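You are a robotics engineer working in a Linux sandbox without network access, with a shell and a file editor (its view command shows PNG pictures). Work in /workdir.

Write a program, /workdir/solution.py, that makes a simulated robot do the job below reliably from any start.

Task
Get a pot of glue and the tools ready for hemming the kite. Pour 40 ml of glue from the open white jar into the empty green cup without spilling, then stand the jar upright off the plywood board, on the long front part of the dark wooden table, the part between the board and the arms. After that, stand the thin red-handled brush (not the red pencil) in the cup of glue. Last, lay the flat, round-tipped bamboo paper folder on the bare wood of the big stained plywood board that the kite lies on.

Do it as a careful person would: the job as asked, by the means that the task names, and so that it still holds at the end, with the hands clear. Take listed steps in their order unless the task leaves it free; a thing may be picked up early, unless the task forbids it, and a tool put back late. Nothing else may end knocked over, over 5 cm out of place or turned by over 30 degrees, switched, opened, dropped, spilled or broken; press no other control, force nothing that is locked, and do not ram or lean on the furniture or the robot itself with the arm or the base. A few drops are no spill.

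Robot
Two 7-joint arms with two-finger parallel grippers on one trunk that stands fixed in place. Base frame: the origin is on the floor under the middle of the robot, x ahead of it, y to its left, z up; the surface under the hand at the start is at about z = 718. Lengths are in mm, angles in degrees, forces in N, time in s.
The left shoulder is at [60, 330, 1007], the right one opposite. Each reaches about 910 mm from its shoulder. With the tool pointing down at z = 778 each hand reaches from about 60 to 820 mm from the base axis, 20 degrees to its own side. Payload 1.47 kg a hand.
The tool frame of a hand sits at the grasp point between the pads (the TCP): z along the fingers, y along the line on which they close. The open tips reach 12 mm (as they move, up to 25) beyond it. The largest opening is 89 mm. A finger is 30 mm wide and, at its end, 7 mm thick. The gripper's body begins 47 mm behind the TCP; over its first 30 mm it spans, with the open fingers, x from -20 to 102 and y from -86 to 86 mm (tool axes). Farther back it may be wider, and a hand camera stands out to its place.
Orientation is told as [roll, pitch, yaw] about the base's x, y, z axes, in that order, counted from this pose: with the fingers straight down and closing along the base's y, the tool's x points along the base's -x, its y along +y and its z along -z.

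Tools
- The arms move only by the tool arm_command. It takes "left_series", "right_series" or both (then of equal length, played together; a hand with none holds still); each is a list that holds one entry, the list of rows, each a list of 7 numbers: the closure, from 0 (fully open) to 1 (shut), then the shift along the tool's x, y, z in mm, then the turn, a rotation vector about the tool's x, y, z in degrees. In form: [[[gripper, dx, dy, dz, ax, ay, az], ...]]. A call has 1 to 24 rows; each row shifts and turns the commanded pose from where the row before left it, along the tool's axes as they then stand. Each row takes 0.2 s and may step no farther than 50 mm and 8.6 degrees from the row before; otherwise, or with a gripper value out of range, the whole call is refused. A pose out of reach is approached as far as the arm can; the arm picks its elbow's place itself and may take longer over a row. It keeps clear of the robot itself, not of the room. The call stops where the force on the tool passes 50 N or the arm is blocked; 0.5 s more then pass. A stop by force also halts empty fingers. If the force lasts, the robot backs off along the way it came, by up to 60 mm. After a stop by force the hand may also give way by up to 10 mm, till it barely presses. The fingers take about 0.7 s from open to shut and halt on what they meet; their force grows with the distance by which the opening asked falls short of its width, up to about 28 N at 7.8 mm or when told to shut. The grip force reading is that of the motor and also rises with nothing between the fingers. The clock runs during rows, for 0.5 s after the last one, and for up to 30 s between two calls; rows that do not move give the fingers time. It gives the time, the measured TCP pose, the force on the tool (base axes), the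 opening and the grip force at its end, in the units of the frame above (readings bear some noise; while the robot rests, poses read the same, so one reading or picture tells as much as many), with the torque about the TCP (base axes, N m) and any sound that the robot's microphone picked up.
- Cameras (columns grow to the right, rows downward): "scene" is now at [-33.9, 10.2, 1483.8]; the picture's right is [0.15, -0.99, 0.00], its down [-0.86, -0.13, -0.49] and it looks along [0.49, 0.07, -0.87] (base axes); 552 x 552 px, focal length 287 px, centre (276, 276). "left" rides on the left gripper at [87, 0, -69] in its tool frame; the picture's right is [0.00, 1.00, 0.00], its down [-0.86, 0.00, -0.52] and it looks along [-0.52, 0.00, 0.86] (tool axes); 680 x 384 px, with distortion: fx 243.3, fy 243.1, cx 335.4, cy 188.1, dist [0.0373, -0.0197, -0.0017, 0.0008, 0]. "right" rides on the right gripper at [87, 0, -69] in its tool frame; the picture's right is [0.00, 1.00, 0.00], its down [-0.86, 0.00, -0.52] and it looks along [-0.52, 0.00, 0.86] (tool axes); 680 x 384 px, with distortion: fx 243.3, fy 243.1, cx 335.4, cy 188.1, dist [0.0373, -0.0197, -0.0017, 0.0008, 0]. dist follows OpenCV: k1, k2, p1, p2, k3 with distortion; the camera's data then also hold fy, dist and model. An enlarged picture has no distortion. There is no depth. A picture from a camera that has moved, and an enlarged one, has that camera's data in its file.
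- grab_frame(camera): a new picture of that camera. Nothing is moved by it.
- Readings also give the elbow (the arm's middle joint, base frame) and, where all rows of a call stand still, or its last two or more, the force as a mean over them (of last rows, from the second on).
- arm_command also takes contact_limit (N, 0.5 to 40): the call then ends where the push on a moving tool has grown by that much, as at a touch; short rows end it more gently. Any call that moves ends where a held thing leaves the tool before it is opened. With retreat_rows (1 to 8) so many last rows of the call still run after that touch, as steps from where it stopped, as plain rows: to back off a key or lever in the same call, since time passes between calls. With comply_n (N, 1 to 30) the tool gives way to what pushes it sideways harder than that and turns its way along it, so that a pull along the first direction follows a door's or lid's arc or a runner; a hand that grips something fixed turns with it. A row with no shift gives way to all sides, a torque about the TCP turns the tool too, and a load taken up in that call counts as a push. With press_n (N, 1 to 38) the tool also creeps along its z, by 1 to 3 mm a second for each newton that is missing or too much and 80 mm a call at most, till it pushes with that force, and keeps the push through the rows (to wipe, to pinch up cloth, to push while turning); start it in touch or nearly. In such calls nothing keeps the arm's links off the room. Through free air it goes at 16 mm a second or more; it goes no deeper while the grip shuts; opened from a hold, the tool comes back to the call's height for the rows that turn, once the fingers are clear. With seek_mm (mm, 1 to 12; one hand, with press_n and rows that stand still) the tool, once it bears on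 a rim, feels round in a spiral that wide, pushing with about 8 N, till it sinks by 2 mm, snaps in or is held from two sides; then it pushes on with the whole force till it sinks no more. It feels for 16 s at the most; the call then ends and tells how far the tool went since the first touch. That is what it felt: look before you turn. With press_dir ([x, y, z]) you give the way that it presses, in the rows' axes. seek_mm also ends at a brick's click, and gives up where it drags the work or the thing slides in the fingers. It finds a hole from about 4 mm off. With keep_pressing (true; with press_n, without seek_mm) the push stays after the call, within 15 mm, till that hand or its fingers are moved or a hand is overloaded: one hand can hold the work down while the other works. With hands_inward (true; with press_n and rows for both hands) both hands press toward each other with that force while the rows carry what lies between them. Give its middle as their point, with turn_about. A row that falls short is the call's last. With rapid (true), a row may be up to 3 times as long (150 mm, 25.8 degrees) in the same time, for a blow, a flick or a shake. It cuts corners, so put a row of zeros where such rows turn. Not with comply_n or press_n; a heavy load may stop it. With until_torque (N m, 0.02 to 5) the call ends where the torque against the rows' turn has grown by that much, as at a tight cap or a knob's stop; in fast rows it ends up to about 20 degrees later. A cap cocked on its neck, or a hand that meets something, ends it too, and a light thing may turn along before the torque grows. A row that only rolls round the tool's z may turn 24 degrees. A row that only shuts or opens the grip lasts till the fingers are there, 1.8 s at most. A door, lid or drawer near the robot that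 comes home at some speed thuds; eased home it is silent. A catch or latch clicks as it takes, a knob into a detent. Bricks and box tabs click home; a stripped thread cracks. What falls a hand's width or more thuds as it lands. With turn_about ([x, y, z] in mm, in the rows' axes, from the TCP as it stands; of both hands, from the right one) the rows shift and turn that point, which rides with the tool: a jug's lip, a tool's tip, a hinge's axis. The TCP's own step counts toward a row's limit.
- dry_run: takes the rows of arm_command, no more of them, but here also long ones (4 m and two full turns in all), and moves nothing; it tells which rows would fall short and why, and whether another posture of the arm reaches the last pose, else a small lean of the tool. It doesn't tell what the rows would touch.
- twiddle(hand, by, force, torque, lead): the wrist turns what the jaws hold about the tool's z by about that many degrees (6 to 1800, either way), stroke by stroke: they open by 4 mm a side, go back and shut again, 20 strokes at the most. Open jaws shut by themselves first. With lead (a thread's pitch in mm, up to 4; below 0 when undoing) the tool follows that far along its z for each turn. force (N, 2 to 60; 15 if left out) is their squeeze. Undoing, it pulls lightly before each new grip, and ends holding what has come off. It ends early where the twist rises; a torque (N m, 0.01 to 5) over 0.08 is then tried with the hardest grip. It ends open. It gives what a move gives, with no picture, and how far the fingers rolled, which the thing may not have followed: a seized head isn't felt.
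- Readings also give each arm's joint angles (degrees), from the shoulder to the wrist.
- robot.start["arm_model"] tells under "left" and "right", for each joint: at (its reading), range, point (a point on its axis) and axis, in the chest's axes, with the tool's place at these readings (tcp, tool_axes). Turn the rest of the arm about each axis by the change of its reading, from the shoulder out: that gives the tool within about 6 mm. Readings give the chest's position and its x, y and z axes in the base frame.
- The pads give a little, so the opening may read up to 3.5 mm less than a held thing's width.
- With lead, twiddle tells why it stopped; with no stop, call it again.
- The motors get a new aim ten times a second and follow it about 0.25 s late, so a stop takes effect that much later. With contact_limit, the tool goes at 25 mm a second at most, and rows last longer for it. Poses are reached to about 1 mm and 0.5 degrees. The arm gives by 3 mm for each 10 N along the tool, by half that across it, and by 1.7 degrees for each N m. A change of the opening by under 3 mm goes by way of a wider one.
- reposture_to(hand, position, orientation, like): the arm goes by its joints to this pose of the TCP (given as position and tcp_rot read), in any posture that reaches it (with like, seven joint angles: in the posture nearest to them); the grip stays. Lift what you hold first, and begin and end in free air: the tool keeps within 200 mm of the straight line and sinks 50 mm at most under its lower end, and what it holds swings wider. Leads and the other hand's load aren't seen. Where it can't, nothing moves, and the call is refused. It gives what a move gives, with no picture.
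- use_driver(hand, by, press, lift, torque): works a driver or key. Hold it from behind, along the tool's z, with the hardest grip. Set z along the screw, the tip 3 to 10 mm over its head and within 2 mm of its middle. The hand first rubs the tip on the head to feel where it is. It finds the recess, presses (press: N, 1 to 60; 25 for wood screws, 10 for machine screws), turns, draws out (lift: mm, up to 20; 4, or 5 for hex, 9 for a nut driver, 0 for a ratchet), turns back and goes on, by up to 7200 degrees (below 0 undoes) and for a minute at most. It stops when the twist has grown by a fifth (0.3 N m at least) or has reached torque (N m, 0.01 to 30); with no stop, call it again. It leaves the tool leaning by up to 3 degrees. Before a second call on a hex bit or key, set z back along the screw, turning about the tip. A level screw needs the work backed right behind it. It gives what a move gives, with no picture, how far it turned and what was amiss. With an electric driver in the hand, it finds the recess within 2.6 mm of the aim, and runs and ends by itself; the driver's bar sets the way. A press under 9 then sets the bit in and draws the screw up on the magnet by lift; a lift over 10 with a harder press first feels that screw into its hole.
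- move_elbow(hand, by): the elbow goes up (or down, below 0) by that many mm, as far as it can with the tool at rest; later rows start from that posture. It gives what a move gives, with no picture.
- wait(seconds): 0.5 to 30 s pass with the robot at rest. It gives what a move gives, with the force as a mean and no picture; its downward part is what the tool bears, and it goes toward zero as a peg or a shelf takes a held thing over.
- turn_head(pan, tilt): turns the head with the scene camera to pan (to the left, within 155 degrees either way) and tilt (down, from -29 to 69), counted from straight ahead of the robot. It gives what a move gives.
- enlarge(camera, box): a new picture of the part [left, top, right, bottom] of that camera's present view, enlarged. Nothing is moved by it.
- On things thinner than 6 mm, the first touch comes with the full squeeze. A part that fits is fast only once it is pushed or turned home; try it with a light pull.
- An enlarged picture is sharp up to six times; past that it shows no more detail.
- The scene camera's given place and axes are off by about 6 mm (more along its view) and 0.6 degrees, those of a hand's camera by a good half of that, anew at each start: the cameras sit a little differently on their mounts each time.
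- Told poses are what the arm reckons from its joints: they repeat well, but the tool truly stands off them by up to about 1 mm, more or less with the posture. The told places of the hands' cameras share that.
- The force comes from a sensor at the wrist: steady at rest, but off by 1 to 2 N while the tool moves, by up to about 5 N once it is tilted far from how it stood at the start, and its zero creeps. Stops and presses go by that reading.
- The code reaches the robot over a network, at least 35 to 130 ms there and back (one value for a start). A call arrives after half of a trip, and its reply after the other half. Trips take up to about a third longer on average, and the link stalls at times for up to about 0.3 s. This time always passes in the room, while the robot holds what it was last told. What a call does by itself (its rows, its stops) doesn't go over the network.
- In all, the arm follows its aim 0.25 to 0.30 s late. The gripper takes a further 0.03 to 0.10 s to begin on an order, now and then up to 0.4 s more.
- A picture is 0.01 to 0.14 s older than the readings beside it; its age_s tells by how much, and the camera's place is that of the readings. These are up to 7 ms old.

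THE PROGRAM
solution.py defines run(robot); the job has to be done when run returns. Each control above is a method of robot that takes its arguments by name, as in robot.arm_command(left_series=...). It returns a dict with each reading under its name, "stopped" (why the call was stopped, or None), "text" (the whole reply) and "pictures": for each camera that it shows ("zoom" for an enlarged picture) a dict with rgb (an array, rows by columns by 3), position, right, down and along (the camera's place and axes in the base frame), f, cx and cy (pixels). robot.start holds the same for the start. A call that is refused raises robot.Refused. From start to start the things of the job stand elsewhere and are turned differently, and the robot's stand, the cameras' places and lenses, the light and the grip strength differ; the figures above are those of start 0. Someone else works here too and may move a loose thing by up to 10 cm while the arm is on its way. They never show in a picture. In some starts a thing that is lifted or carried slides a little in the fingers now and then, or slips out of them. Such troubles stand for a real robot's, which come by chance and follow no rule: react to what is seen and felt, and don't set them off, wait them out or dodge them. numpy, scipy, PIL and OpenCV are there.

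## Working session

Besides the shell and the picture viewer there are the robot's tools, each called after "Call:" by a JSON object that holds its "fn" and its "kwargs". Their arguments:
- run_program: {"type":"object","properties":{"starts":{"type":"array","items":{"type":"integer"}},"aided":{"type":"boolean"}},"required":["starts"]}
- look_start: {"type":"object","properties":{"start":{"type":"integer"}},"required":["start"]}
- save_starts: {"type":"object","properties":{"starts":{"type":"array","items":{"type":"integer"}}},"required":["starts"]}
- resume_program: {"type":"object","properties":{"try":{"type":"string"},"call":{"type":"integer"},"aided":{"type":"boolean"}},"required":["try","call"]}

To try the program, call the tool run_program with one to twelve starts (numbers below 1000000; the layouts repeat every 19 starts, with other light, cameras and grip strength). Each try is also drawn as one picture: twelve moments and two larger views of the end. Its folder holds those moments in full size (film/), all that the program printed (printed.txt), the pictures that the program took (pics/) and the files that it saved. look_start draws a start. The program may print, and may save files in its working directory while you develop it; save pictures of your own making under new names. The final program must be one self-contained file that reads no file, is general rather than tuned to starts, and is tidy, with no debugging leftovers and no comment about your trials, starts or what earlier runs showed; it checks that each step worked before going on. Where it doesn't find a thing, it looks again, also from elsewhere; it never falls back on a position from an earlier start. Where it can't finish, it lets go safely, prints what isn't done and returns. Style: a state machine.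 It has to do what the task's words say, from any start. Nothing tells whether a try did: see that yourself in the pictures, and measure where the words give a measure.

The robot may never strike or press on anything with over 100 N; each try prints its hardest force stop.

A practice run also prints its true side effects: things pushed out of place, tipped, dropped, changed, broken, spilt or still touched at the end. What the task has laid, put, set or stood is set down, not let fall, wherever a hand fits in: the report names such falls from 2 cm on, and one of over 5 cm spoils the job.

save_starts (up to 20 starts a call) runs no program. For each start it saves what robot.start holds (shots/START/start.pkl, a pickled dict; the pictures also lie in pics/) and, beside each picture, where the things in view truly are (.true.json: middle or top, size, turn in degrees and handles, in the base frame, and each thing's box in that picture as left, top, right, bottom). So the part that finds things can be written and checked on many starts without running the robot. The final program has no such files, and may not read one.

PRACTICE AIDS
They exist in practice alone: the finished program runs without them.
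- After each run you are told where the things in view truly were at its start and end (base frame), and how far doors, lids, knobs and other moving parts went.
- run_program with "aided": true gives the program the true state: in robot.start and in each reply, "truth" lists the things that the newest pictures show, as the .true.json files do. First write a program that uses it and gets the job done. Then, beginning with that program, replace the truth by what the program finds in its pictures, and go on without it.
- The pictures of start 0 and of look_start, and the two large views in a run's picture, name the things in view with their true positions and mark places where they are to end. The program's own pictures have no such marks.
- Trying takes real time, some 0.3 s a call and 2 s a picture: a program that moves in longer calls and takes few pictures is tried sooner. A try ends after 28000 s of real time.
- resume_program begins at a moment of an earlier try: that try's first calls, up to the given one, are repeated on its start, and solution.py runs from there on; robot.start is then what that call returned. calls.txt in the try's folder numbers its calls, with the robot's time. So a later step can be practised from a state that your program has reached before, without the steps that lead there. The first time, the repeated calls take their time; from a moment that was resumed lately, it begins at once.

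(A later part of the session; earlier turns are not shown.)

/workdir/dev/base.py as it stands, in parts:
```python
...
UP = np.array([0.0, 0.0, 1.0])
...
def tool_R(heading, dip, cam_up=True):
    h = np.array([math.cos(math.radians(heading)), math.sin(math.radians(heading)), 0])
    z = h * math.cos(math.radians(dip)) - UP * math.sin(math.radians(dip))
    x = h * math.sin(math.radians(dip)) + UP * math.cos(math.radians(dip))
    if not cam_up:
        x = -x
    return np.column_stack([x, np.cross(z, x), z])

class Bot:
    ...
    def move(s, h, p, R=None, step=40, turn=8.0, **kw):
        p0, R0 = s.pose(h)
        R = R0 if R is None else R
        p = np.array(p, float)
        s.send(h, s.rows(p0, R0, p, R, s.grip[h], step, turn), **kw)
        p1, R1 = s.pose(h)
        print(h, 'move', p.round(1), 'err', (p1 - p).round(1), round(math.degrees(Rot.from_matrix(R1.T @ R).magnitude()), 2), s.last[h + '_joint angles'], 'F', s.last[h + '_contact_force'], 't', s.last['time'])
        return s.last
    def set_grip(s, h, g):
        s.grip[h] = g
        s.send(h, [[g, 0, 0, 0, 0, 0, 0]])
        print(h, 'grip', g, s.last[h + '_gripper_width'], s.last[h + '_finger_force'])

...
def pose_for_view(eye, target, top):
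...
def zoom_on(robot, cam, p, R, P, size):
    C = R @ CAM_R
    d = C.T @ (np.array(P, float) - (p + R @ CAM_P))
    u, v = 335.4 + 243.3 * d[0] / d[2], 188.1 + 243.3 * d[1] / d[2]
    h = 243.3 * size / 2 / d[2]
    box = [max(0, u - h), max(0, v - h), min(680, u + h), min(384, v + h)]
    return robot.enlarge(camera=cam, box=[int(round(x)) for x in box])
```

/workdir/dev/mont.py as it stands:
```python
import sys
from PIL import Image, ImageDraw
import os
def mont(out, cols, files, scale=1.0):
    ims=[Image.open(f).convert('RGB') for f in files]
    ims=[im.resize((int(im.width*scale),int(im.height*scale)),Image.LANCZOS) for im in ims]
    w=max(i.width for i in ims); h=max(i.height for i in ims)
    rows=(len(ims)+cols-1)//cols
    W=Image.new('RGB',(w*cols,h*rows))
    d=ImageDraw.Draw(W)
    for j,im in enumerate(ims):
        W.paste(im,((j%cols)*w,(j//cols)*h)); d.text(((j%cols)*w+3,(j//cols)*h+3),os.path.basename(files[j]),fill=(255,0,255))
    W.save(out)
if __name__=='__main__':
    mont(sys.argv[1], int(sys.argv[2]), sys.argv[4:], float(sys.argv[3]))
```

Call:
{"fn": "run_program", "kwargs": {"starts": [0], "aided": true}}

```text
start 0: the program ran to its end; ended at 64 s after 36 calls; force stops 0; side effects: glue jar is still touched; picture: runs/003_start0/film.png
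truly, at the start (base frame, mm): glue jar middle [719.0, 20.0, 766.0], turned 116.0 degrees; rinse cup middle [528.0, 60.0, 761.0], turned 35.0 degrees; bench front leaf top [375.0, 98.0, 718.0], turned -90.0 degrees; glue brush middle [677.0, -249.0, 723.0], turned -84.0 degrees; bamboo paper folder middle [488.0, -126.0, 721.0], turned -5.0 degrees; plywood work board top [910.0, -180.0, 720.0], turned -90.0 degrees; paper offcut middle [490.0, -287.0, 720.0], its own corners [[468.0, -248.0, 718.0], [478.0, -300.0, 722.0], [507.0, -330.0, 718.0], [499.0, -226.0, 718.0]], 100% lying open; paper offcut middle [522.0, -253.0, 719.0], its own corners [[500.0, -223.0, 718.0], [469.0, -245.0, 718.0], [558.0, -286.0, 718.0], [555.0, -253.0, 718.0]], 100% lying open; paper offcut middle [552.0, -220.0, 719.0], its own corners [[532.0, -207.0, 723.0], [535.0, -244.0, 719.0], [567.0, -255.0, 718.0], [568.0, -195.0, 718.0]], 100% lying open; paper offcut middle [485.0, -358.0, 720.0], its own corners [[449.0, -344.0, 718.0], [460.0, -370.0, 718.0], [494.0, -373.0, 721.0], [518.0, -345.0, 718.0]], 100% lying open
truly, at the end (base frame, mm): glue jar middle [720.0, 21.0, 896.0], turned 116.0 degrees; rinse cup middle [528.0, 60.0, 761.0], turned 35.0 degrees; bench front leaf top [375.0, 98.0, 718.0], turned -90.0 degrees; glue brush middle [677.0, -249.0, 723.0], turned -84.0 degrees; bamboo paper folder middle [488.0, -126.0, 721.0], turned -5.0 degrees; plywood work board top [910.0, -180.0, 720.0], turned -90.0 degrees; paper scrap middle [713.0, -67.0, 721.0], its own corners [[700.0, -62.0, 720.0], [715.0, -80.0, 720.0], [724.0, -74.0, 720.0], [712.0, -53.0, 720.0]], 100% lying open; glue jar cap middle [903.0, -23.0, 727.0], turned -90.0 degrees; stirring stick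 middle [957.0, 77.0, 798.0], turned 150.0 degrees; stirring stick middle [958.0, 104.0, 810.0], turned 147.0 degrees; dye pail middle [986.0, 56.0, 772.0], turned -76.0 degrees; paper offcut middle [552.0, -220.0, 719.0], its own corners [[532.0, -207.0, 723.0], [535.0, -244.0, 719.0], [567.0, -255.0, 718.0], [568.0, -195.0, 718.0]], 100% lying open; paper offcut middle [522.0, -253.0, 719.0], its own corners [[500.0, -223.0, 718.0], [469.0, -245.0, 718.0], [558.0, -286.0, 718.0], [555.0, -253.0, 718.0]], 100% lying open; paper offcut middle [547.0, -314.0, 720.0], its own corners [[542.0, -289.0, 718.0], [533.0, -330.0, 718.0], [558.0, -323.0, 720.0], [559.0, -303.0, 718.0]], 100% lying open; paper offcut middle [490.0, -287.0, 720.0], its own corners [[468.0, -248.0, 718.0], [478.0, -300.0, 722.0], [507.0, -330.0, 718.0], [499.0, -226.0, 718.0]], 100% lying open; kite sail middle [958.0, -303.0, 720.0], its own corners [[869.0, -50.0, 720.0], [712.0, -395.0, 720.0], [1063.0, -559.0, 715.0], [1232.0, -205.0, 721.0]], 100% lying open
left move [ 330.  450. 1100.] err [-0.7  0.4 -0.2] 0.22 [50.0, -57.3, -39.5, 123.3, -33.3, 104.1, -163.2] F [0.0, -0.1, -0.1] t 2.2
right move [ 400. -200. 1050.] err [-0.2  0.2  0.8] 0.24 [40.3, -23.4, -15.9, 125.1, -6.3, 77.6, -62.8] F [-0.1, 0.1, 0.2] t 5.2
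right move [ 450. -100. 1000.] err [ 0.   0.6 -0.3] 0.46 [33.1, -4.1, -2.4, 116.1, -0.3, 68.2, 30.5] F [0.0, -0.1, -0.2] t 8.3
left move [ 400.  400. 1100.] err [ 0.6 -0.2 -0.1] 0.24 [32.4, -30.7, -31.8, 118.4, -15.7, 88.7, -85.4] F [0.1, 0.1, -0.1] t 11.3
left move [ 450.   245.9 1061.3] err [ 0.3 -0.4 -0.2] 0.38 [86.6, -66.9, -103.3, 134.3, 53.3, 76.6, -131.6] F [0.4, -0.1, 0.4] t 15.1
right move [ 450. -100. 1000.] err [-0.3  0.5 -0.1] 0.22 [34.7, -4.5, -4.0, 116.5, -0.2, 67.8, -59.2] F [0.1, 0.2, -0.2] t 18.2
right grip 0.27 64.8 0.0
right grip 1.0 0.0 22.2
right move [ 450. -100. 1000.] err [-0.2  0.2 -0.1] 0.2 [30.4, -4.5, 0.2, 116.5, -0.1, 67.8, 30.7] F [0.2, 0.0, -0.2] t 23.8
right grip 0.0 88.9 0.0
left move [531.  255.6 818.3] err [-0.9  0.2  0.1] 0.17 [106.5, -71.7, -125.0, 116.6, 37.9, 60.0, -140.3] F [0.8, -0.1, 0.3] t 27.4
left move [509.2 178.6 891.4] err [0.8 0.9 0.2] 0.24 [96.9, -42.1, -91.8, 144.1, 64.8, 19.0, -132.4] F [0.4, 0.5, -0.2] t 29.2
left move [ 556.1  237.7 1030.7] err [ 0.3 -2.   0.2] 0.49 [110.4, -35.5, -106.7, 102.7, 24.3, 75.2, -104.2] F [0.0, 0.2, 0.0] t 31.0
right move [639.  -17.3 868.7] err [-0.1  0.1 -0.3] 0.28 [50.6, 32.8, -29.4, 120.5, -25.5, -22.6, 35.7] F [0.0, 0.0, 0.1] t 33.2
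right move [666.8  -4.4 813. ] err [ 0.7 -0.1 -0.4] 0.39 [47.0, 45.1, -26.5, 111.3, -22.4, -26.1, 36.5] F [0.0, 0.5, 0.2] t 34.3
right move [715.4  18.3 768. ] err [-0.8  0.3 -0.1] 0.39 [39.9, 57.2, -20.4, 94.2, -23.2, -22.1, 37.0] F [0.0, 0.0, -0.2] t 37.7
[-0.07, 0.21, -0.21] [0.01, -0.05, -0.07]
right grip 1.0 67.2 27.8
right move [715.4  18.3 798. ] err [-0.4  0.2 -0.8] 0.41 [38.5, 52.2, -18.4, 95.9, -25.4, -18.6, 36.5] F [0.2, 0.4, -1.7] t 51.7
[0.04, 0.24, -1.73] [0.02, -0.04, -0.06]
right move [715.4  18.3 898. ] err [ 0.3 -0.   0.6] 0.28 [32.6, 38.3, -10.1, 99.1, -29.7, -8.3, 33.8] F [0.2, 0.1, -1.9] t 64.0
[{'name': 'glue jar', 'centre': [720.0, 21.0, 896.0], 'size': [68.0, 67.0, 92.0], 'yaw': 116.0, 'tilt': 0, 'foot_top_z': [850.0, 943.0]}, {'name': 'glue jar cap', 'centre': [903.0, -23.0, 727.0], 'size': [62.0, 62.0, 15.0], 'yaw': -90.0, 'tilt': 0, 'foot_top_z': [720.0, 735.0]}]
```

```bash
cd /workdir; P=runs/003_start0/pics; ls $P/*.png | xargs -n1 basename | tr '\n' ' '; python3 dev/mont.py pics/a.png 2 1 $(ls $P/*zoom.png | head -6); python3 dev/mont.py pics/b.png 2 1 $(ls $P/0[1-9]*.png | tail -9)
```

```text
000_left.png 000_right.png 000_scene.png 008_zoom.png 011_zoom.png 013_zoom.png 015_zoom.png 018_zoom.png 021_zoom.png 022_zoom.png 025_zoom.png 026_zoom.png 028_zoom.png 030_right.png 034_right.png 035_zoom.png 039_right.png 044_right.png 
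```

View /workdir/pics/a.png

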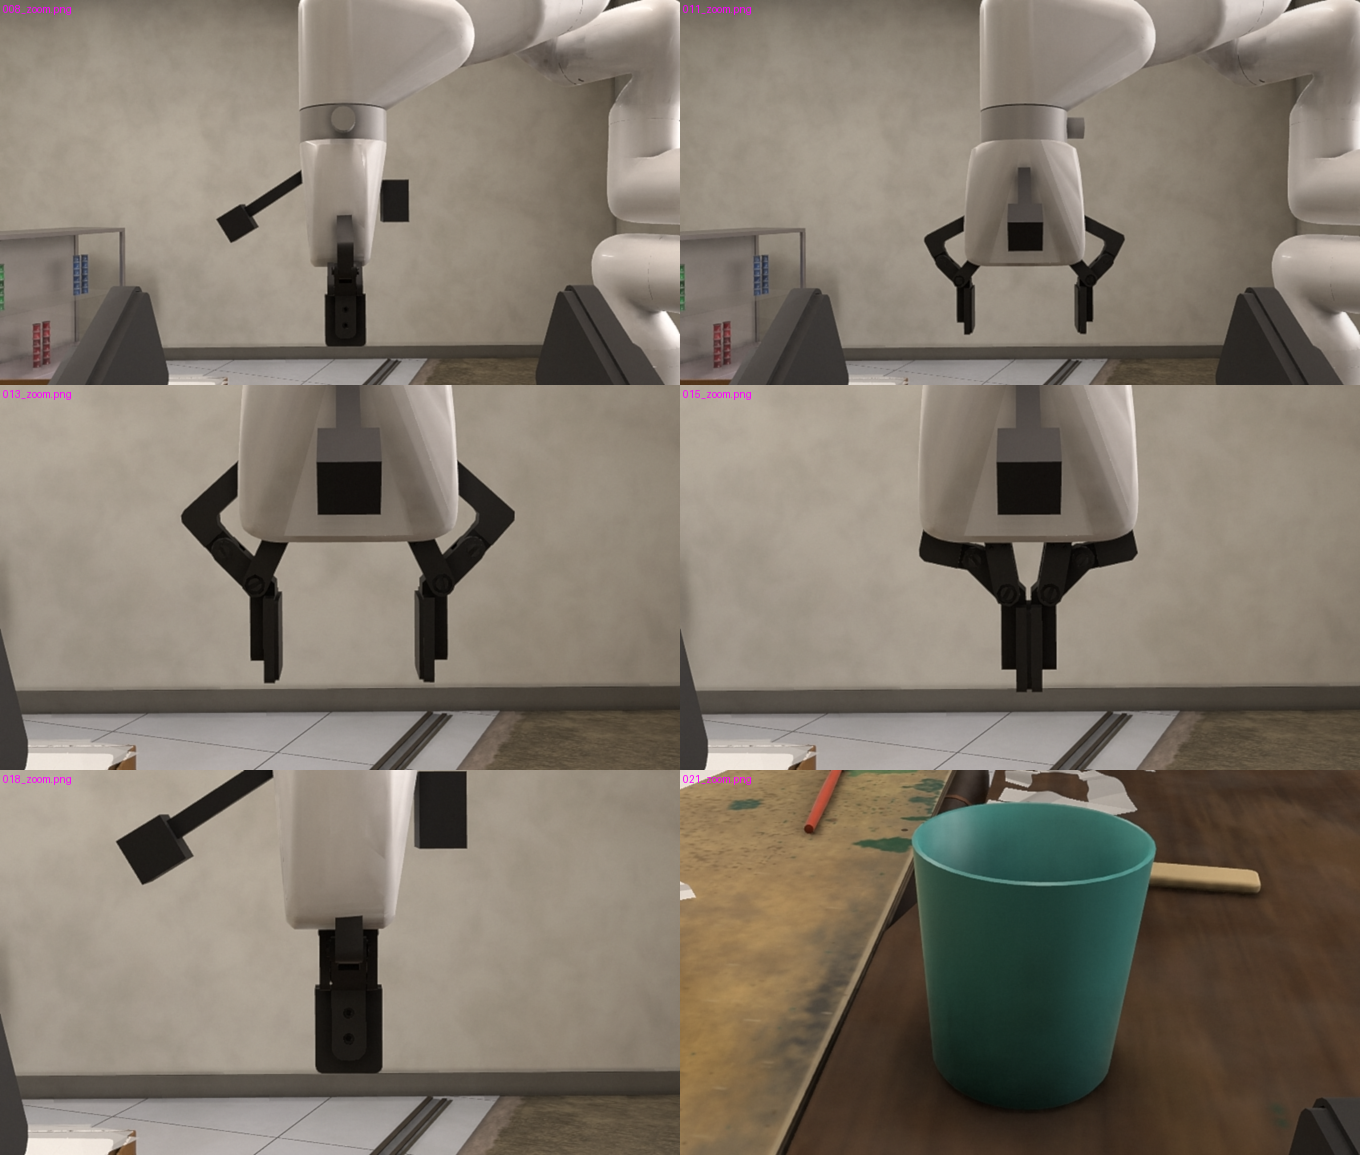

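View /workdir/pics/b.png

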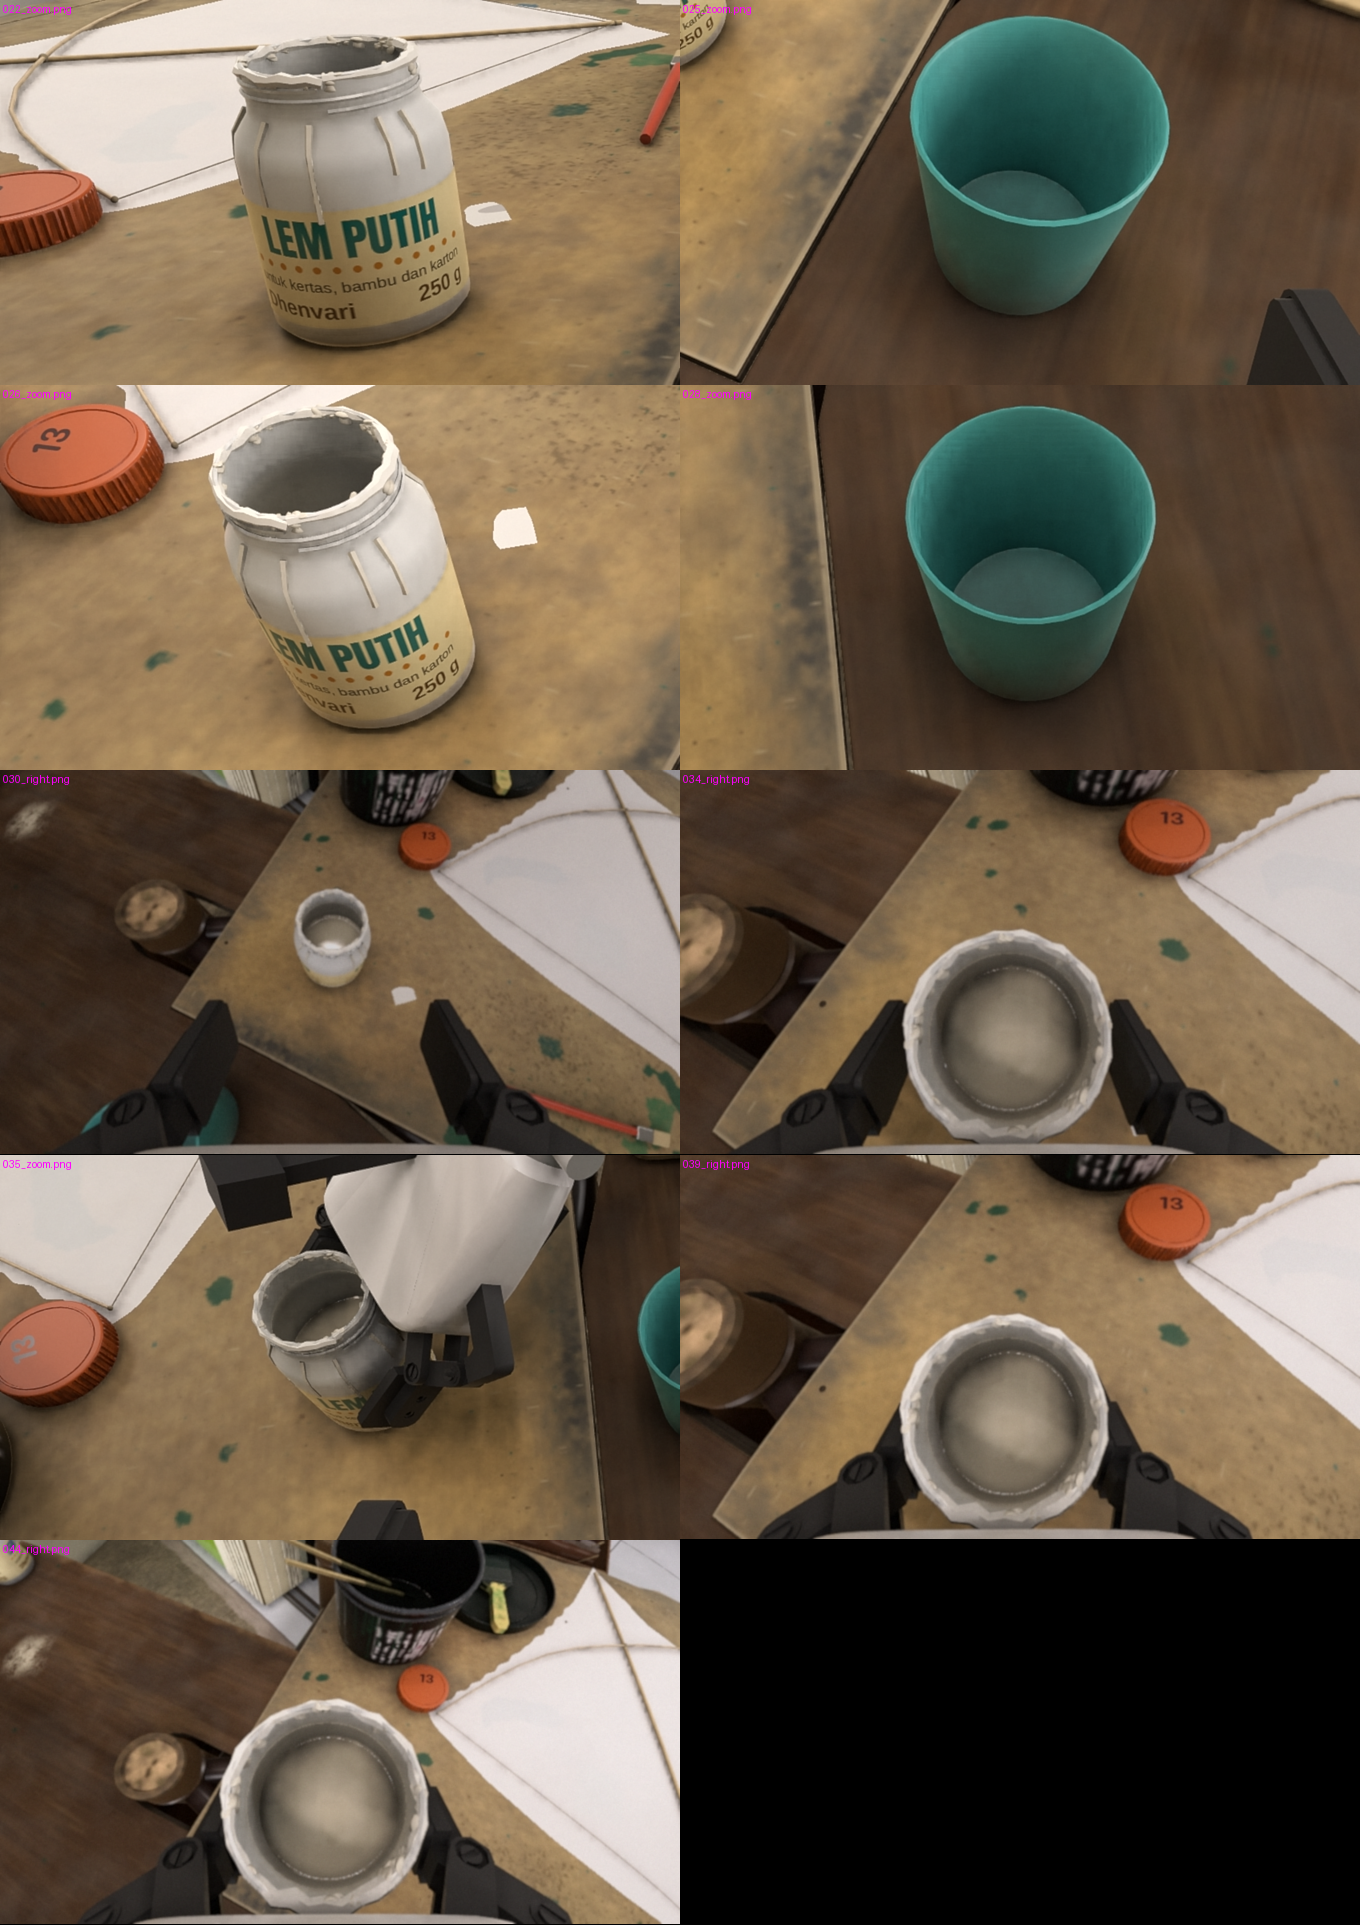

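```bash
cd /workdir; cat > dev/e3.py <<'EOF'
def run(robot):
    b = Bot(robot)
    b.grip['right'] = 1.0
    cup = np.array([528, 60, 761.])
    hd, dip = 25, 40
    H = np.array([math.cos(math.radians(hd)), math.sin(math.radians(hd)), 0])
    S = np.cross(UP, H)
    R0 = tool_R(hd, dip)
    lip_t = R0.T @ (4 * H + 44 * UP + 27 * H)
    def pose(th):
        R = tool_R(hd, dip + th)
        hz = np.interp(th, [0, 30, 50, 60, 70, 80, 90], [105, 85, 48, 36, 28, 24, 22])
        lip = np.array([cup[0], cup[1], 803 + hz]) - 12 * H
        return lip - R @ lip_t, R
    eye = cup + 130 * S + 100 * H + 380 * UP
    p, R = pose_for_view(eye, cup, -S * 0.8 - H * 0.6)
    b.move('left', p, R)
    b.move('right', *pose(0), step=20)
    def look():
        r = zoom_on(robot, 'left', *b.pose('left'), cup + 30 * UP, 150)
        print('   t', b.last['time'])
    look()
    r = robot.wait(seconds=15); print(r['right_mean force'], r['right_torque'])
    for th in (15, 30, 40, 50):
        b.move('right', *pose(th), step=15, turn=3)
    look()
    robot.grab_frame(camera='right')
    for th in (55, 60, 63, 66, 69, 72, 75, 78):
        b.move('right', *pose(th), step=15, turn=1.5)
        look()
        b.last = robot.wait(seconds=4); print(th, b.last['right_mean force'], b.last['right_torque'])
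        look()
        robot.grab_frame(camera='right')
    for th in (60, 45, 30, 0):
        b.move('right', *pose(th), step=25, turn=5)
    r = robot.wait(seconds=15); print(r['right_mean force'], r['right_torque'])
    look()
    r = robot.grab_frame(camera='right')
    print([t for t in r['truth'] if 'jar' in t['name'] or 'cup' in t['name']])
EOF
cat dev/base.py dev/e3.py > solution.py
```

```text
(no output)
```

Call:
{"fn": "resume_program", "kwargs": {"try": "003_start0", "call": 36, "aided": true}}

```text
start 0: the program ran to its end; ended at 160 s after 57 calls; force stops 0; side effects: glue jar is still touched; picture: runs/004_start0/film.png
truly, at the start (base frame, mm): glue jar middle [719.0, 20.0, 766.0], turned 116.0 degrees; rinse cup middle [528.0, 60.0, 761.0], turned 35.0 degrees; bench front leaf top [375.0, 98.0, 718.0], turned -90.0 degrees; glue brush middle [677.0, -249.0, 723.0], turned -84.0 degrees; bamboo paper folder middle [488.0, -126.0, 721.0], turned -5.0 degrees; plywood work board top [910.0, -180.0, 720.0], turned -90.0 degrees; paper offcut middle [490.0, -287.0, 720.0], its own corners [[468.0, -248.0, 718.0], [478.0, -300.0, 722.0], [507.0, -330.0, 718.0], [499.0, -226.0, 718.0]], 100% lying open; paper offcut middle [522.0, -253.0, 719.0], its own corners [[500.0, -223.0, 718.0], [469.0, -245.0, 718.0], [558.0, -286.0, 718.0], [555.0, -253.0, 718.0]], 100% lying open; paper offcut middle [552.0, -220.0, 719.0], its own corners [[532.0, -207.0, 723.0], [535.0, -244.0, 719.0], [567.0, -255.0, 718.0], [568.0, -195.0, 718.0]], 100% lying open; paper offcut middle [485.0, -358.0, 720.0], its own corners [[449.0, -344.0, 718.0], [460.0, -370.0, 718.0], [494.0, -373.0, 721.0], [518.0, -345.0, 718.0]], 100% lying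 open
truly, at the end (base frame, mm): glue jar middle [495.0, 44.0, 861.0], turned 121.0 degrees; rinse cup middle [528.0, 60.0, 761.0], turned 35.0 degrees; bench front leaf top [375.0, 98.0, 718.0], turned -90.0 degrees; glue brush middle [677.0, -249.0, 723.0], turned -84.0 degrees; bamboo paper folder middle [488.0, -126.0, 721.0], turned -5.0 degrees; plywood work board top [910.0, -180.0, 720.0], turned -90.0 degrees; paper scrap middle [713.0, -67.0, 721.0], its own corners [[700.0, -62.0, 720.0], [715.0, -80.0, 720.0], [724.0, -74.0, 720.0], [712.0, -53.0, 720.0]], 100% lying open; paper offcut middle [552.0, -220.0, 719.0], its own corners [[532.0, -207.0, 723.0], [535.0, -244.0, 719.0], [567.0, -255.0, 718.0], [568.0, -195.0, 718.0]], 100% lying open; paper offcut middle [522.0, -253.0, 719.0], its own corners [[500.0, -223.0, 718.0], [469.0, -245.0, 718.0], [558.0, -286.0, 718.0], [555.0, -253.0, 718.0]], 100% lying open; paper offcut middle [490.0, -287.0, 720.0], its own corners [[468.0, -248.0, 718.0], [478.0, -300.0, 722.0], [507.0, -330.0, 718.0], [499.0, -226.0, 718.0]], 100% lying open; paper offcut middle [547.0, -314.0, 720.0], its own corners [[542.0, -289.0, 718.0], [533.0, -330.0, 718.0], [558.0, -323.0, 720.0], [559.0, -303.0, 718.0]], 100% lying open; paper offcut middle [523.0, -335.0, 720.0], its own corners [[502.0, -327.0, 719.0], [507.0, -337.0, 719.0], [545.0, -349.0, 718.0], [531.0, -328.0, 718.0]], 100% lying open; paper offcut middle [485.0, -358.0, 720.0], its own corners [[449.0, -344.0, 718.0], [460.0, -370.0, 718.0], [494.0, -373.0, 721.0], [518.0, -345.0, 718.0]], 100% lying open; glue jar cap middle [903.0, -23.0, 727.0], turned -90.0 degrees
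ht move [468.3  32.2 845.2] err [ 0.1 -1.3  0.2] 0.24 [59.1, 27.0, -20.8, 102.6, 12.5, 57.6, 8.0] F [0.1, 0.1, -1.7] t 91.7
   t 91.7
55 [0.08, 0.14, -1.73] [0.0, 0.04, 0.01]
   t 96.3
right move [468.5  32.3 843.8] err [-0.1 -0.4 -0.5] 0.32 [56.8, 30.8, -19.7, 96.2, 13.7, 65.1, 6.6] F [0.3, 0.0, -1.6] t 98.0
   t 98.0
60 [0.23, 0.13, -1.76] [-0.01, 0.03, 0.02]
   t 102.6
right move [468.8  32.4 844.2] err [ 0.7 -0.1  0.1] 0.28 [55.7, 33.1, -19.3, 92.2, 14.1, 69.6, 6.8] F [0.0, 0.1, -1.9] t 104.1
   t 104.1
63 [0.08, 0.19, -1.76] [-0.04, 0.02, 0.02]
   t 108.8
right move [469.3  32.6 844.6] err [-0.3  0.8 -0. ] 0.4 [54.2, 35.8, -18.6, 87.5, 14.7, 74.7, 6.2] F [0.2, 0.1, -1.7] t 110.2
   t 110.2
66 [0.21, 0.11, -1.74] [0.0, 0.07, 0.02]
   t 114.8
right move [469.8  32.9 845. ] err [-0.3 -0.1 -0.1] 0.2 [52.9, 38.3, -18.2, 83.3, 15.2, 79.3, 6.4] F [0.3, 0.0, -1.8] t 116.2
   t 116.2
69 [0.21, 0.13, -1.8] [-0.01, 0.06, 0.02]
   t 120.8
right move [470.5  33.2 846.1] err [ 0.7  0.4 -0.1] 0.15 [51.4, 41.6, -17.5, 77.7, 15.6, 84.7, 6.4] F [0.3, 0.1, -1.8] t 122.1
   t 122.1
72 [0.16, 0.23, -1.77] [-0.07, 0.1, 0.04]
   t 126.8
right move [471.3  33.6 847.6] err [-0.1 -0.8 -0.3] 0.38 [49.7, 44.5, -16.8, 72.7, 16.1, 89.7, 6.0] F [0.3, 0.1, -1.7] t 127.9
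   t 127.9
75 [0.18, 0.26, -1.7] [-0.05, 0.04, 0.05]
   t 132.6
right move [472.3  34.  849. ] err [0.  0.7 0. ] 0.4 [48.5, 47.9, -16.2, 66.6, 16.2, 94.8, 6.7] F [0.4, 0.1, -1.7] t 133.7
   t 133.7
78 [0.25, 0.19, -1.66] [-0.04, 0.04, 0.05]
   t 138.4
right move [468.5  32.3 843.8] err [-0.  -0.8  0.1] 0.4 [56.1, 30.6, -19.0, 96.3, 13.5, 65.0, 7.3] F [0.2, 0.2, -2.1] t 139.9
right move [469.1  32.5 851.1] err [-0.3  1.2  0.8] 0.36 [61.8, 20.6, -21.0, 113.2, 8.1, 43.0, 11.5] F [0.0, 0.3, -1.8] t 141.3
right move [472.9  34.3 865.4] err [ 0.5  0.  -1. ] 0.45 [66.9, 14.1, -24.7, 126.1, -0.5, 22.3, 19.3] F [0.2, 0.2, -1.8] t 142.5
right move [489.   41.8 864. ] err [ 0.2 -0.   0.8] 0.28 [101.5, 34.3, -61.4, 140.6, -12.0, -25.7, 45.9] F [0.0, 0.4, -1.6] t 144.5
[0.08, 0.47, -1.86] [-0.01, -0.05, -0.1]
   t 144.5
[{'name': 'glue jar', 'centre': [495.0, 44.0, 861.0], 'size': [68.0, 67.0, 92.0], 'yaw': 121.0, 'tilt': 0, 'foot_top_z': [815.0, 907.0]}, {'name': 'rinse cup', 'centre': [528.0, 60.0, 761.0], 'size': [78.0, 76.0, 85.0], 'yaw': 35.0, 'tilt': 0, 'foot_top_z': [718.0, 803.0]}, {'name': 'glue jar cap', 'centre': [903.0, -23.0, 727.0], 'size': [62.0, 62.0, 15.0], 'yaw': -90.0, 'tilt': 0, 'foot_top_z': [720.0, 735.0]}]
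```

```bash
cd /workdir; P=runs/004_start0/pics; head -8 runs/004_start0/printed.txt; ls $P/*.png | xargs -n1 basename | tr '\n' ' '; cat > dev/crop.py <<'EOF'
import sys,os
from PIL import Image, ImageDraw
out,cols,sc,box=sys.argv[1],int(sys.argv[2]),float(sys.argv[3]),[int(x) for x in sys.argv[4].split(',')]
fs=sys.argv[5:]
w,h=int((box[2]-box[0])*sc),int((box[3]-box[1])*sc)
W=Image.new('RGB',(w*cols,h*((len(fs)+cols-1)//cols))); d=ImageDraw.Draw(W)
for j,f in enumerate(fs):
    W.paste(Image.open(f).convert('RGB').crop(box).resize((w,h),Image.LANCZOS),((j%cols)*w,(j//cols)*h)); d.text(((j%cols)*w+3,(j//cols)*h+3),os.path.basename(f),fill=(255,0,255))
W.save(out)
EOF
python3 dev/crop.py pics/a.png 5 0.8 150,0,530,384 $(ls $P/*zoom.png | tail -19); python3 dev/mont.py pics/b.png 3 0.7 $(ls $P/*right.png | tail -9)
```

```text
left move [ 561.9  214.6 1030.1] err [-0.2 -0.8  0.9] 0.22 [116.1, -35.1, -108.5, 99.8, 21.7, 75.6, -102.6] F [0.2, 0.1, 0.1] t 65.1
right move [489.   41.8 864. ] err [-0.8 -0.   0.2] 0.49 [99.6, 31.9, -57.2, 140.8, -4.1, -24.4, 37.6] F [-0.2, 0.3, -1.9] t 68.2
   t 68.2
[0.07, 0.13, -1.81] [0.01, -0.03, -0.06]
right move [479.7  37.5 863.5] err [0.3 0.7 0.5] 0.42 [85.7, 17.6, -44.5, 135.8, -12.1, -2.1, 33.2] F [0.1, 0.4, -1.9] t 85.5
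right move [472.9  34.3 865.4] err [ 0.   0.  -0.8] 0.2 [69.9, 14.3, -27.5, 126.6, 0.0, 21.5, 19.2] F [0.1, -0.2, -1.6] t 87.3
right move [470.   32.9 855.7] err [-0.1 -0.3  0.3] 0.36 [64.9, 18.0, -23.6, 118.1, 7.5, 36.1, 12.3] F [0.0, 0.4, -2.0] t 88.7
right move [468.5  32.3 846.5] err [-0.   0.9  0.4] 0.28 [61.2, 23.9, -21.6, 108.0, 11.0, 50.1, 9.4] F [0.1, -0.1, -1.8] t 90.1
045_right.png 049_zoom.png 057_zoom.png 058_right.png 060_zoom.png 063_zoom.png 064_right.png 066_zoom.png 069_zoom.png 070_right.png 072_zoom.png 075_zoom.png 076_right.png 078_zoom.png 081_zoom.png 082_right.png 084_zoom.png 086_zoom.png 088_right.png 090_zoom.png 092_zoom.png 093_right.png 096_zoom.png 098_zoom.png 099_right.png 101_zoom.png 104_zoom.png 105_right.png 112_zoom.png 113_right.png 
```

View /workdir/pics/a.png

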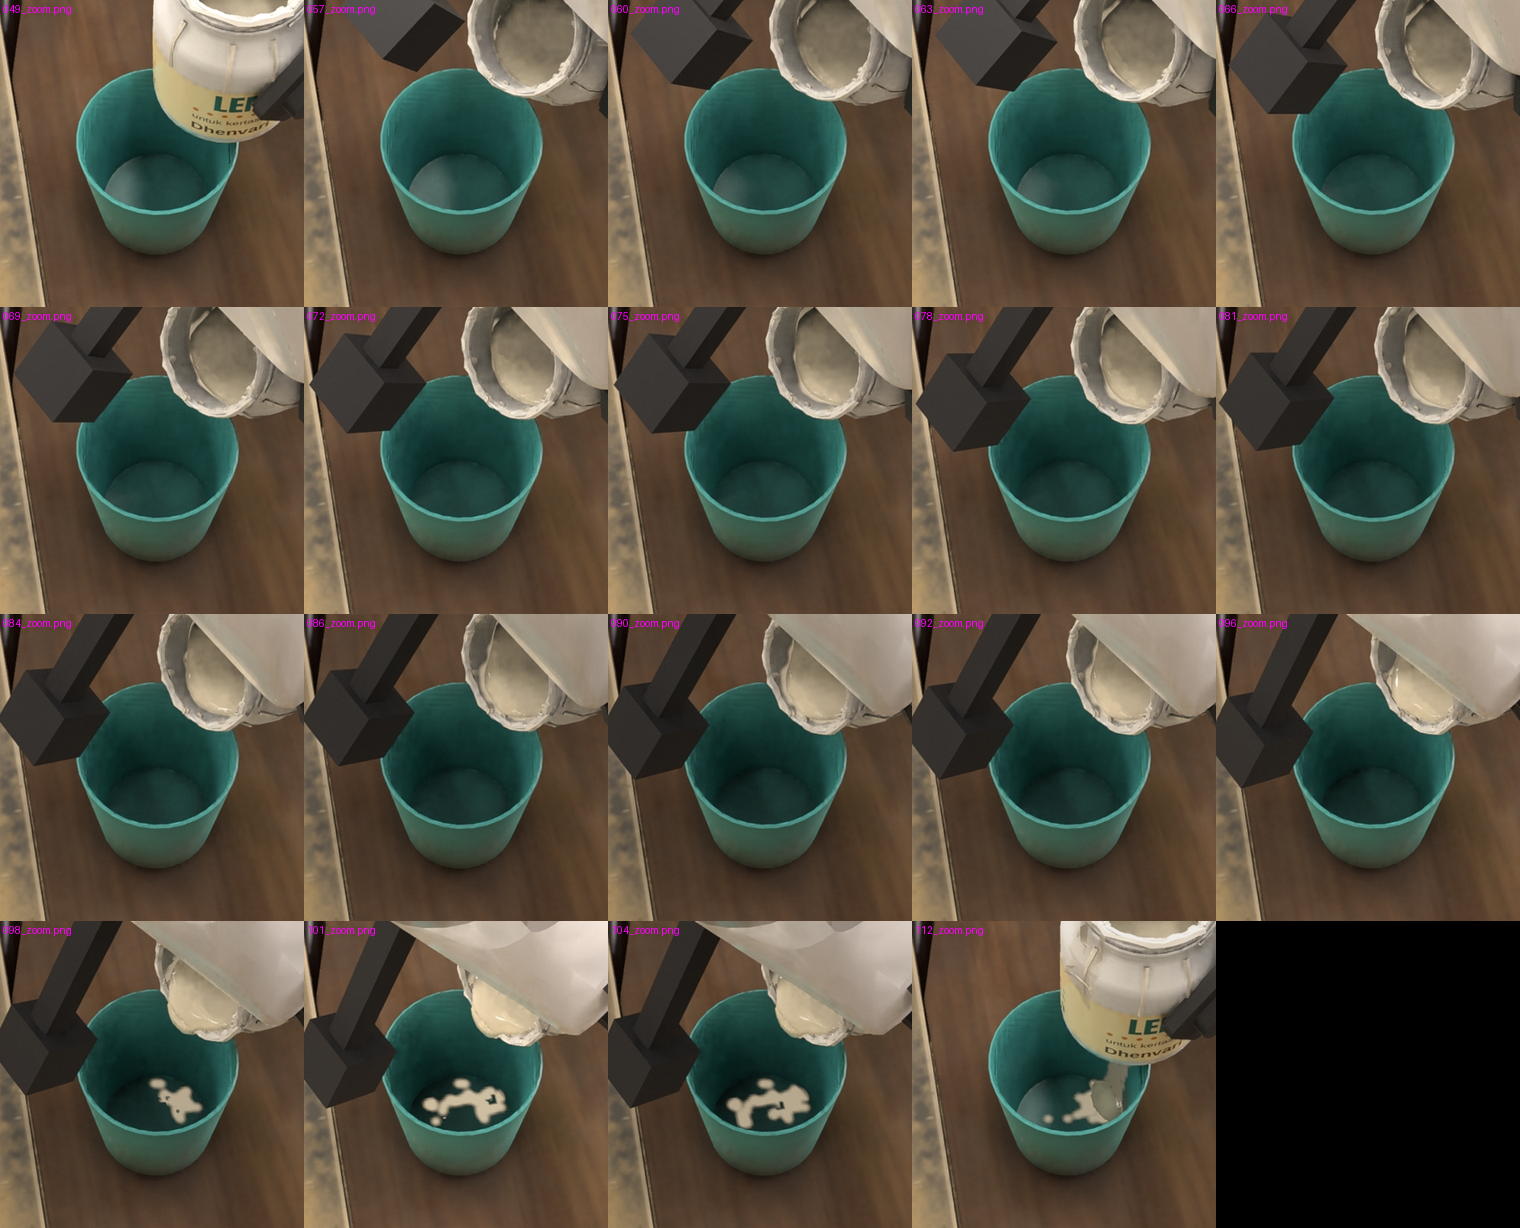

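View /workdir/pics/b.png

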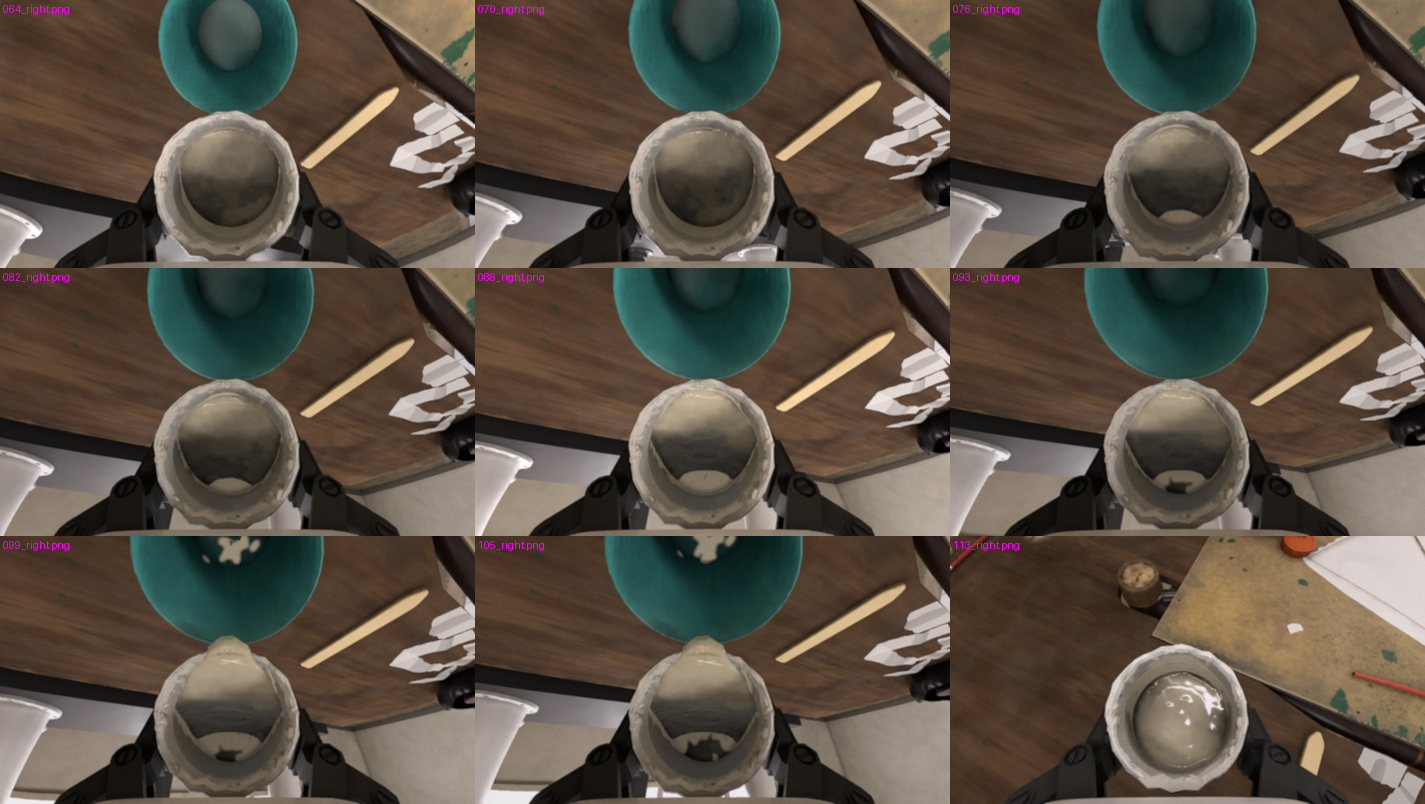

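```bash
cd /workdir; P=runs/004_start0/pics; python3 dev/crop.py pics/a.png 3 1.6 220,40,530,340 $P/098_zoom.png $P/104_zoom.png $P/112_zoom.png
```

```text
(no output)
```

View /workdir/pics/a.png

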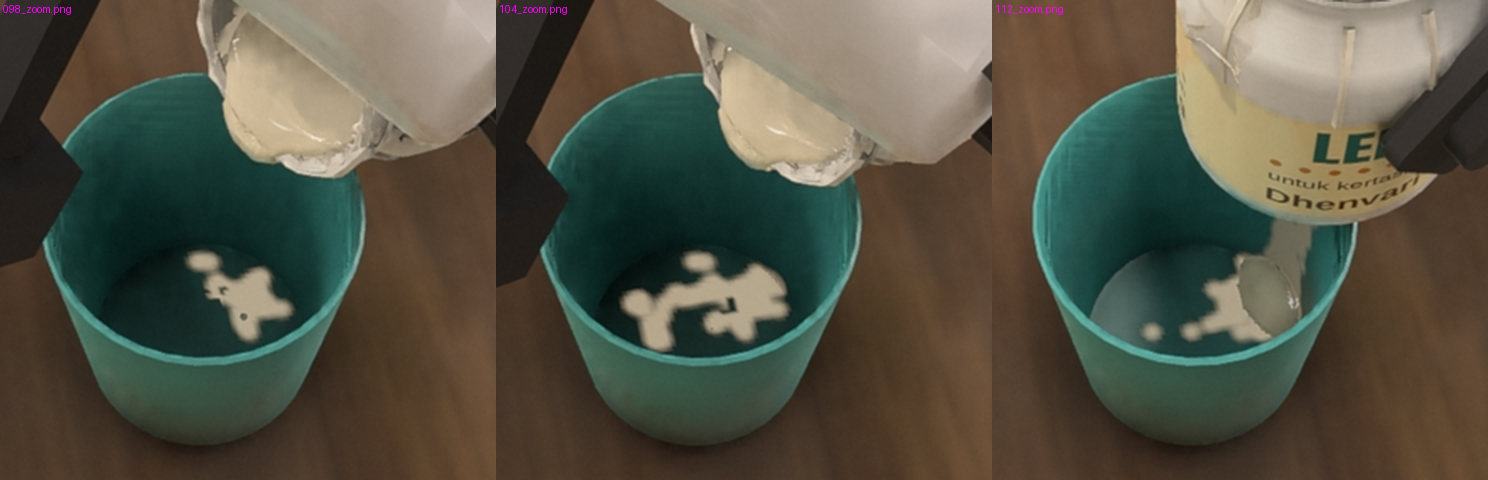

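```bash
cd /workdir; cat > dev/e4a.py <<'EOF'
def run(robot):
    b = Bot(robot)
    T = {t['name']: t for t in robot.start['truth']}
    jar = np.array(T['glue jar']['centre']); cup = np.array(T['rinse cup']['centre'])
    b.move('left', [400, 400, 1100], tool_R(-90, 90))
    b.move('right', [400, -200, 1050], tool_R(90, 90))
    hd, dip = 35, 30
    R = tool_R(hd, dip)
    H = np.array([math.cos(math.radians(hd)), math.sin(math.radians(hd)), 0])
    g = np.array([jar[0], jar[1], 765.]) - 3 * H
    b.move('right', g - 110 * R[:, 2] + 80 * UP, R)
    b.move('right', g - 70 * R[:, 2], R)
    b.move('right', g, R, step=15, contact_limit=3)
    b.set_grip('right', 1.0)
    robot.grab_frame(camera='right')
    b.move('right', g + 130 * UP, R, step=20)
    hd = 10
    H = np.array([math.cos(math.radians(hd)), math.sin(math.radians(hd)), 0])
    S = np.cross(UP, H)
    R0 = tool_R(hd, dip)
    lip_t = R0.T @ (3 * H + 46 * UP + 27 * H)
    def pose(th):
        R = tool_R(hd, dip + th)
        hz = np.interp(th, [0, 30, 50, 60, 70, 80, 90], [105, 92, 60, 44, 32, 25, 22])
        lip = np.array([cup[0], cup[1], 803 + hz]) + 3 * H
        return lip - R @ lip_t, R
    eye = cup + 210 * S + 30 * H + 340 * UP
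    p, R = pose_for_view(eye, cup, -S)
    b.move('left', p, R)
    b.move('right', *pose(0), step=20)
    def look():
        r = zoom_on(robot, 'left', *b.pose('left'), cup + 30 * UP, 150)
        print('   t', b.last['time'])
    look()
    for th in (15, 30, 45, 60, 70):
        b.move('right', *pose(th), step=15, turn=3)
    look()
    for th in (76, 80, 83, 86, 89):
        b.move('right', *pose(th), step=15, turn=1.5)
        look()
        for k in range(2):
            b.last = robot.wait(seconds=2.5); print(th, b.last['right_mean force'], b.last['right_torque'])
            look()
        robot.grab_frame(camera='right')
    for th in (80, 70, 60, 45, 30, 0):
        b.move('right', *pose(th), step=25, turn=5)
        look()
    r = robot.wait(seconds=5); print(r['right_mean force'], r['right_torque'])
    look()
    r = robot.grab_frame(camera='right')
    print([t for t in r['truth'] if 'jar' in t['name'] or 'cup' in t['name']])
EOF
cat dev/base.py dev/e4a.py > solution.py
```

```text
(no output)
```

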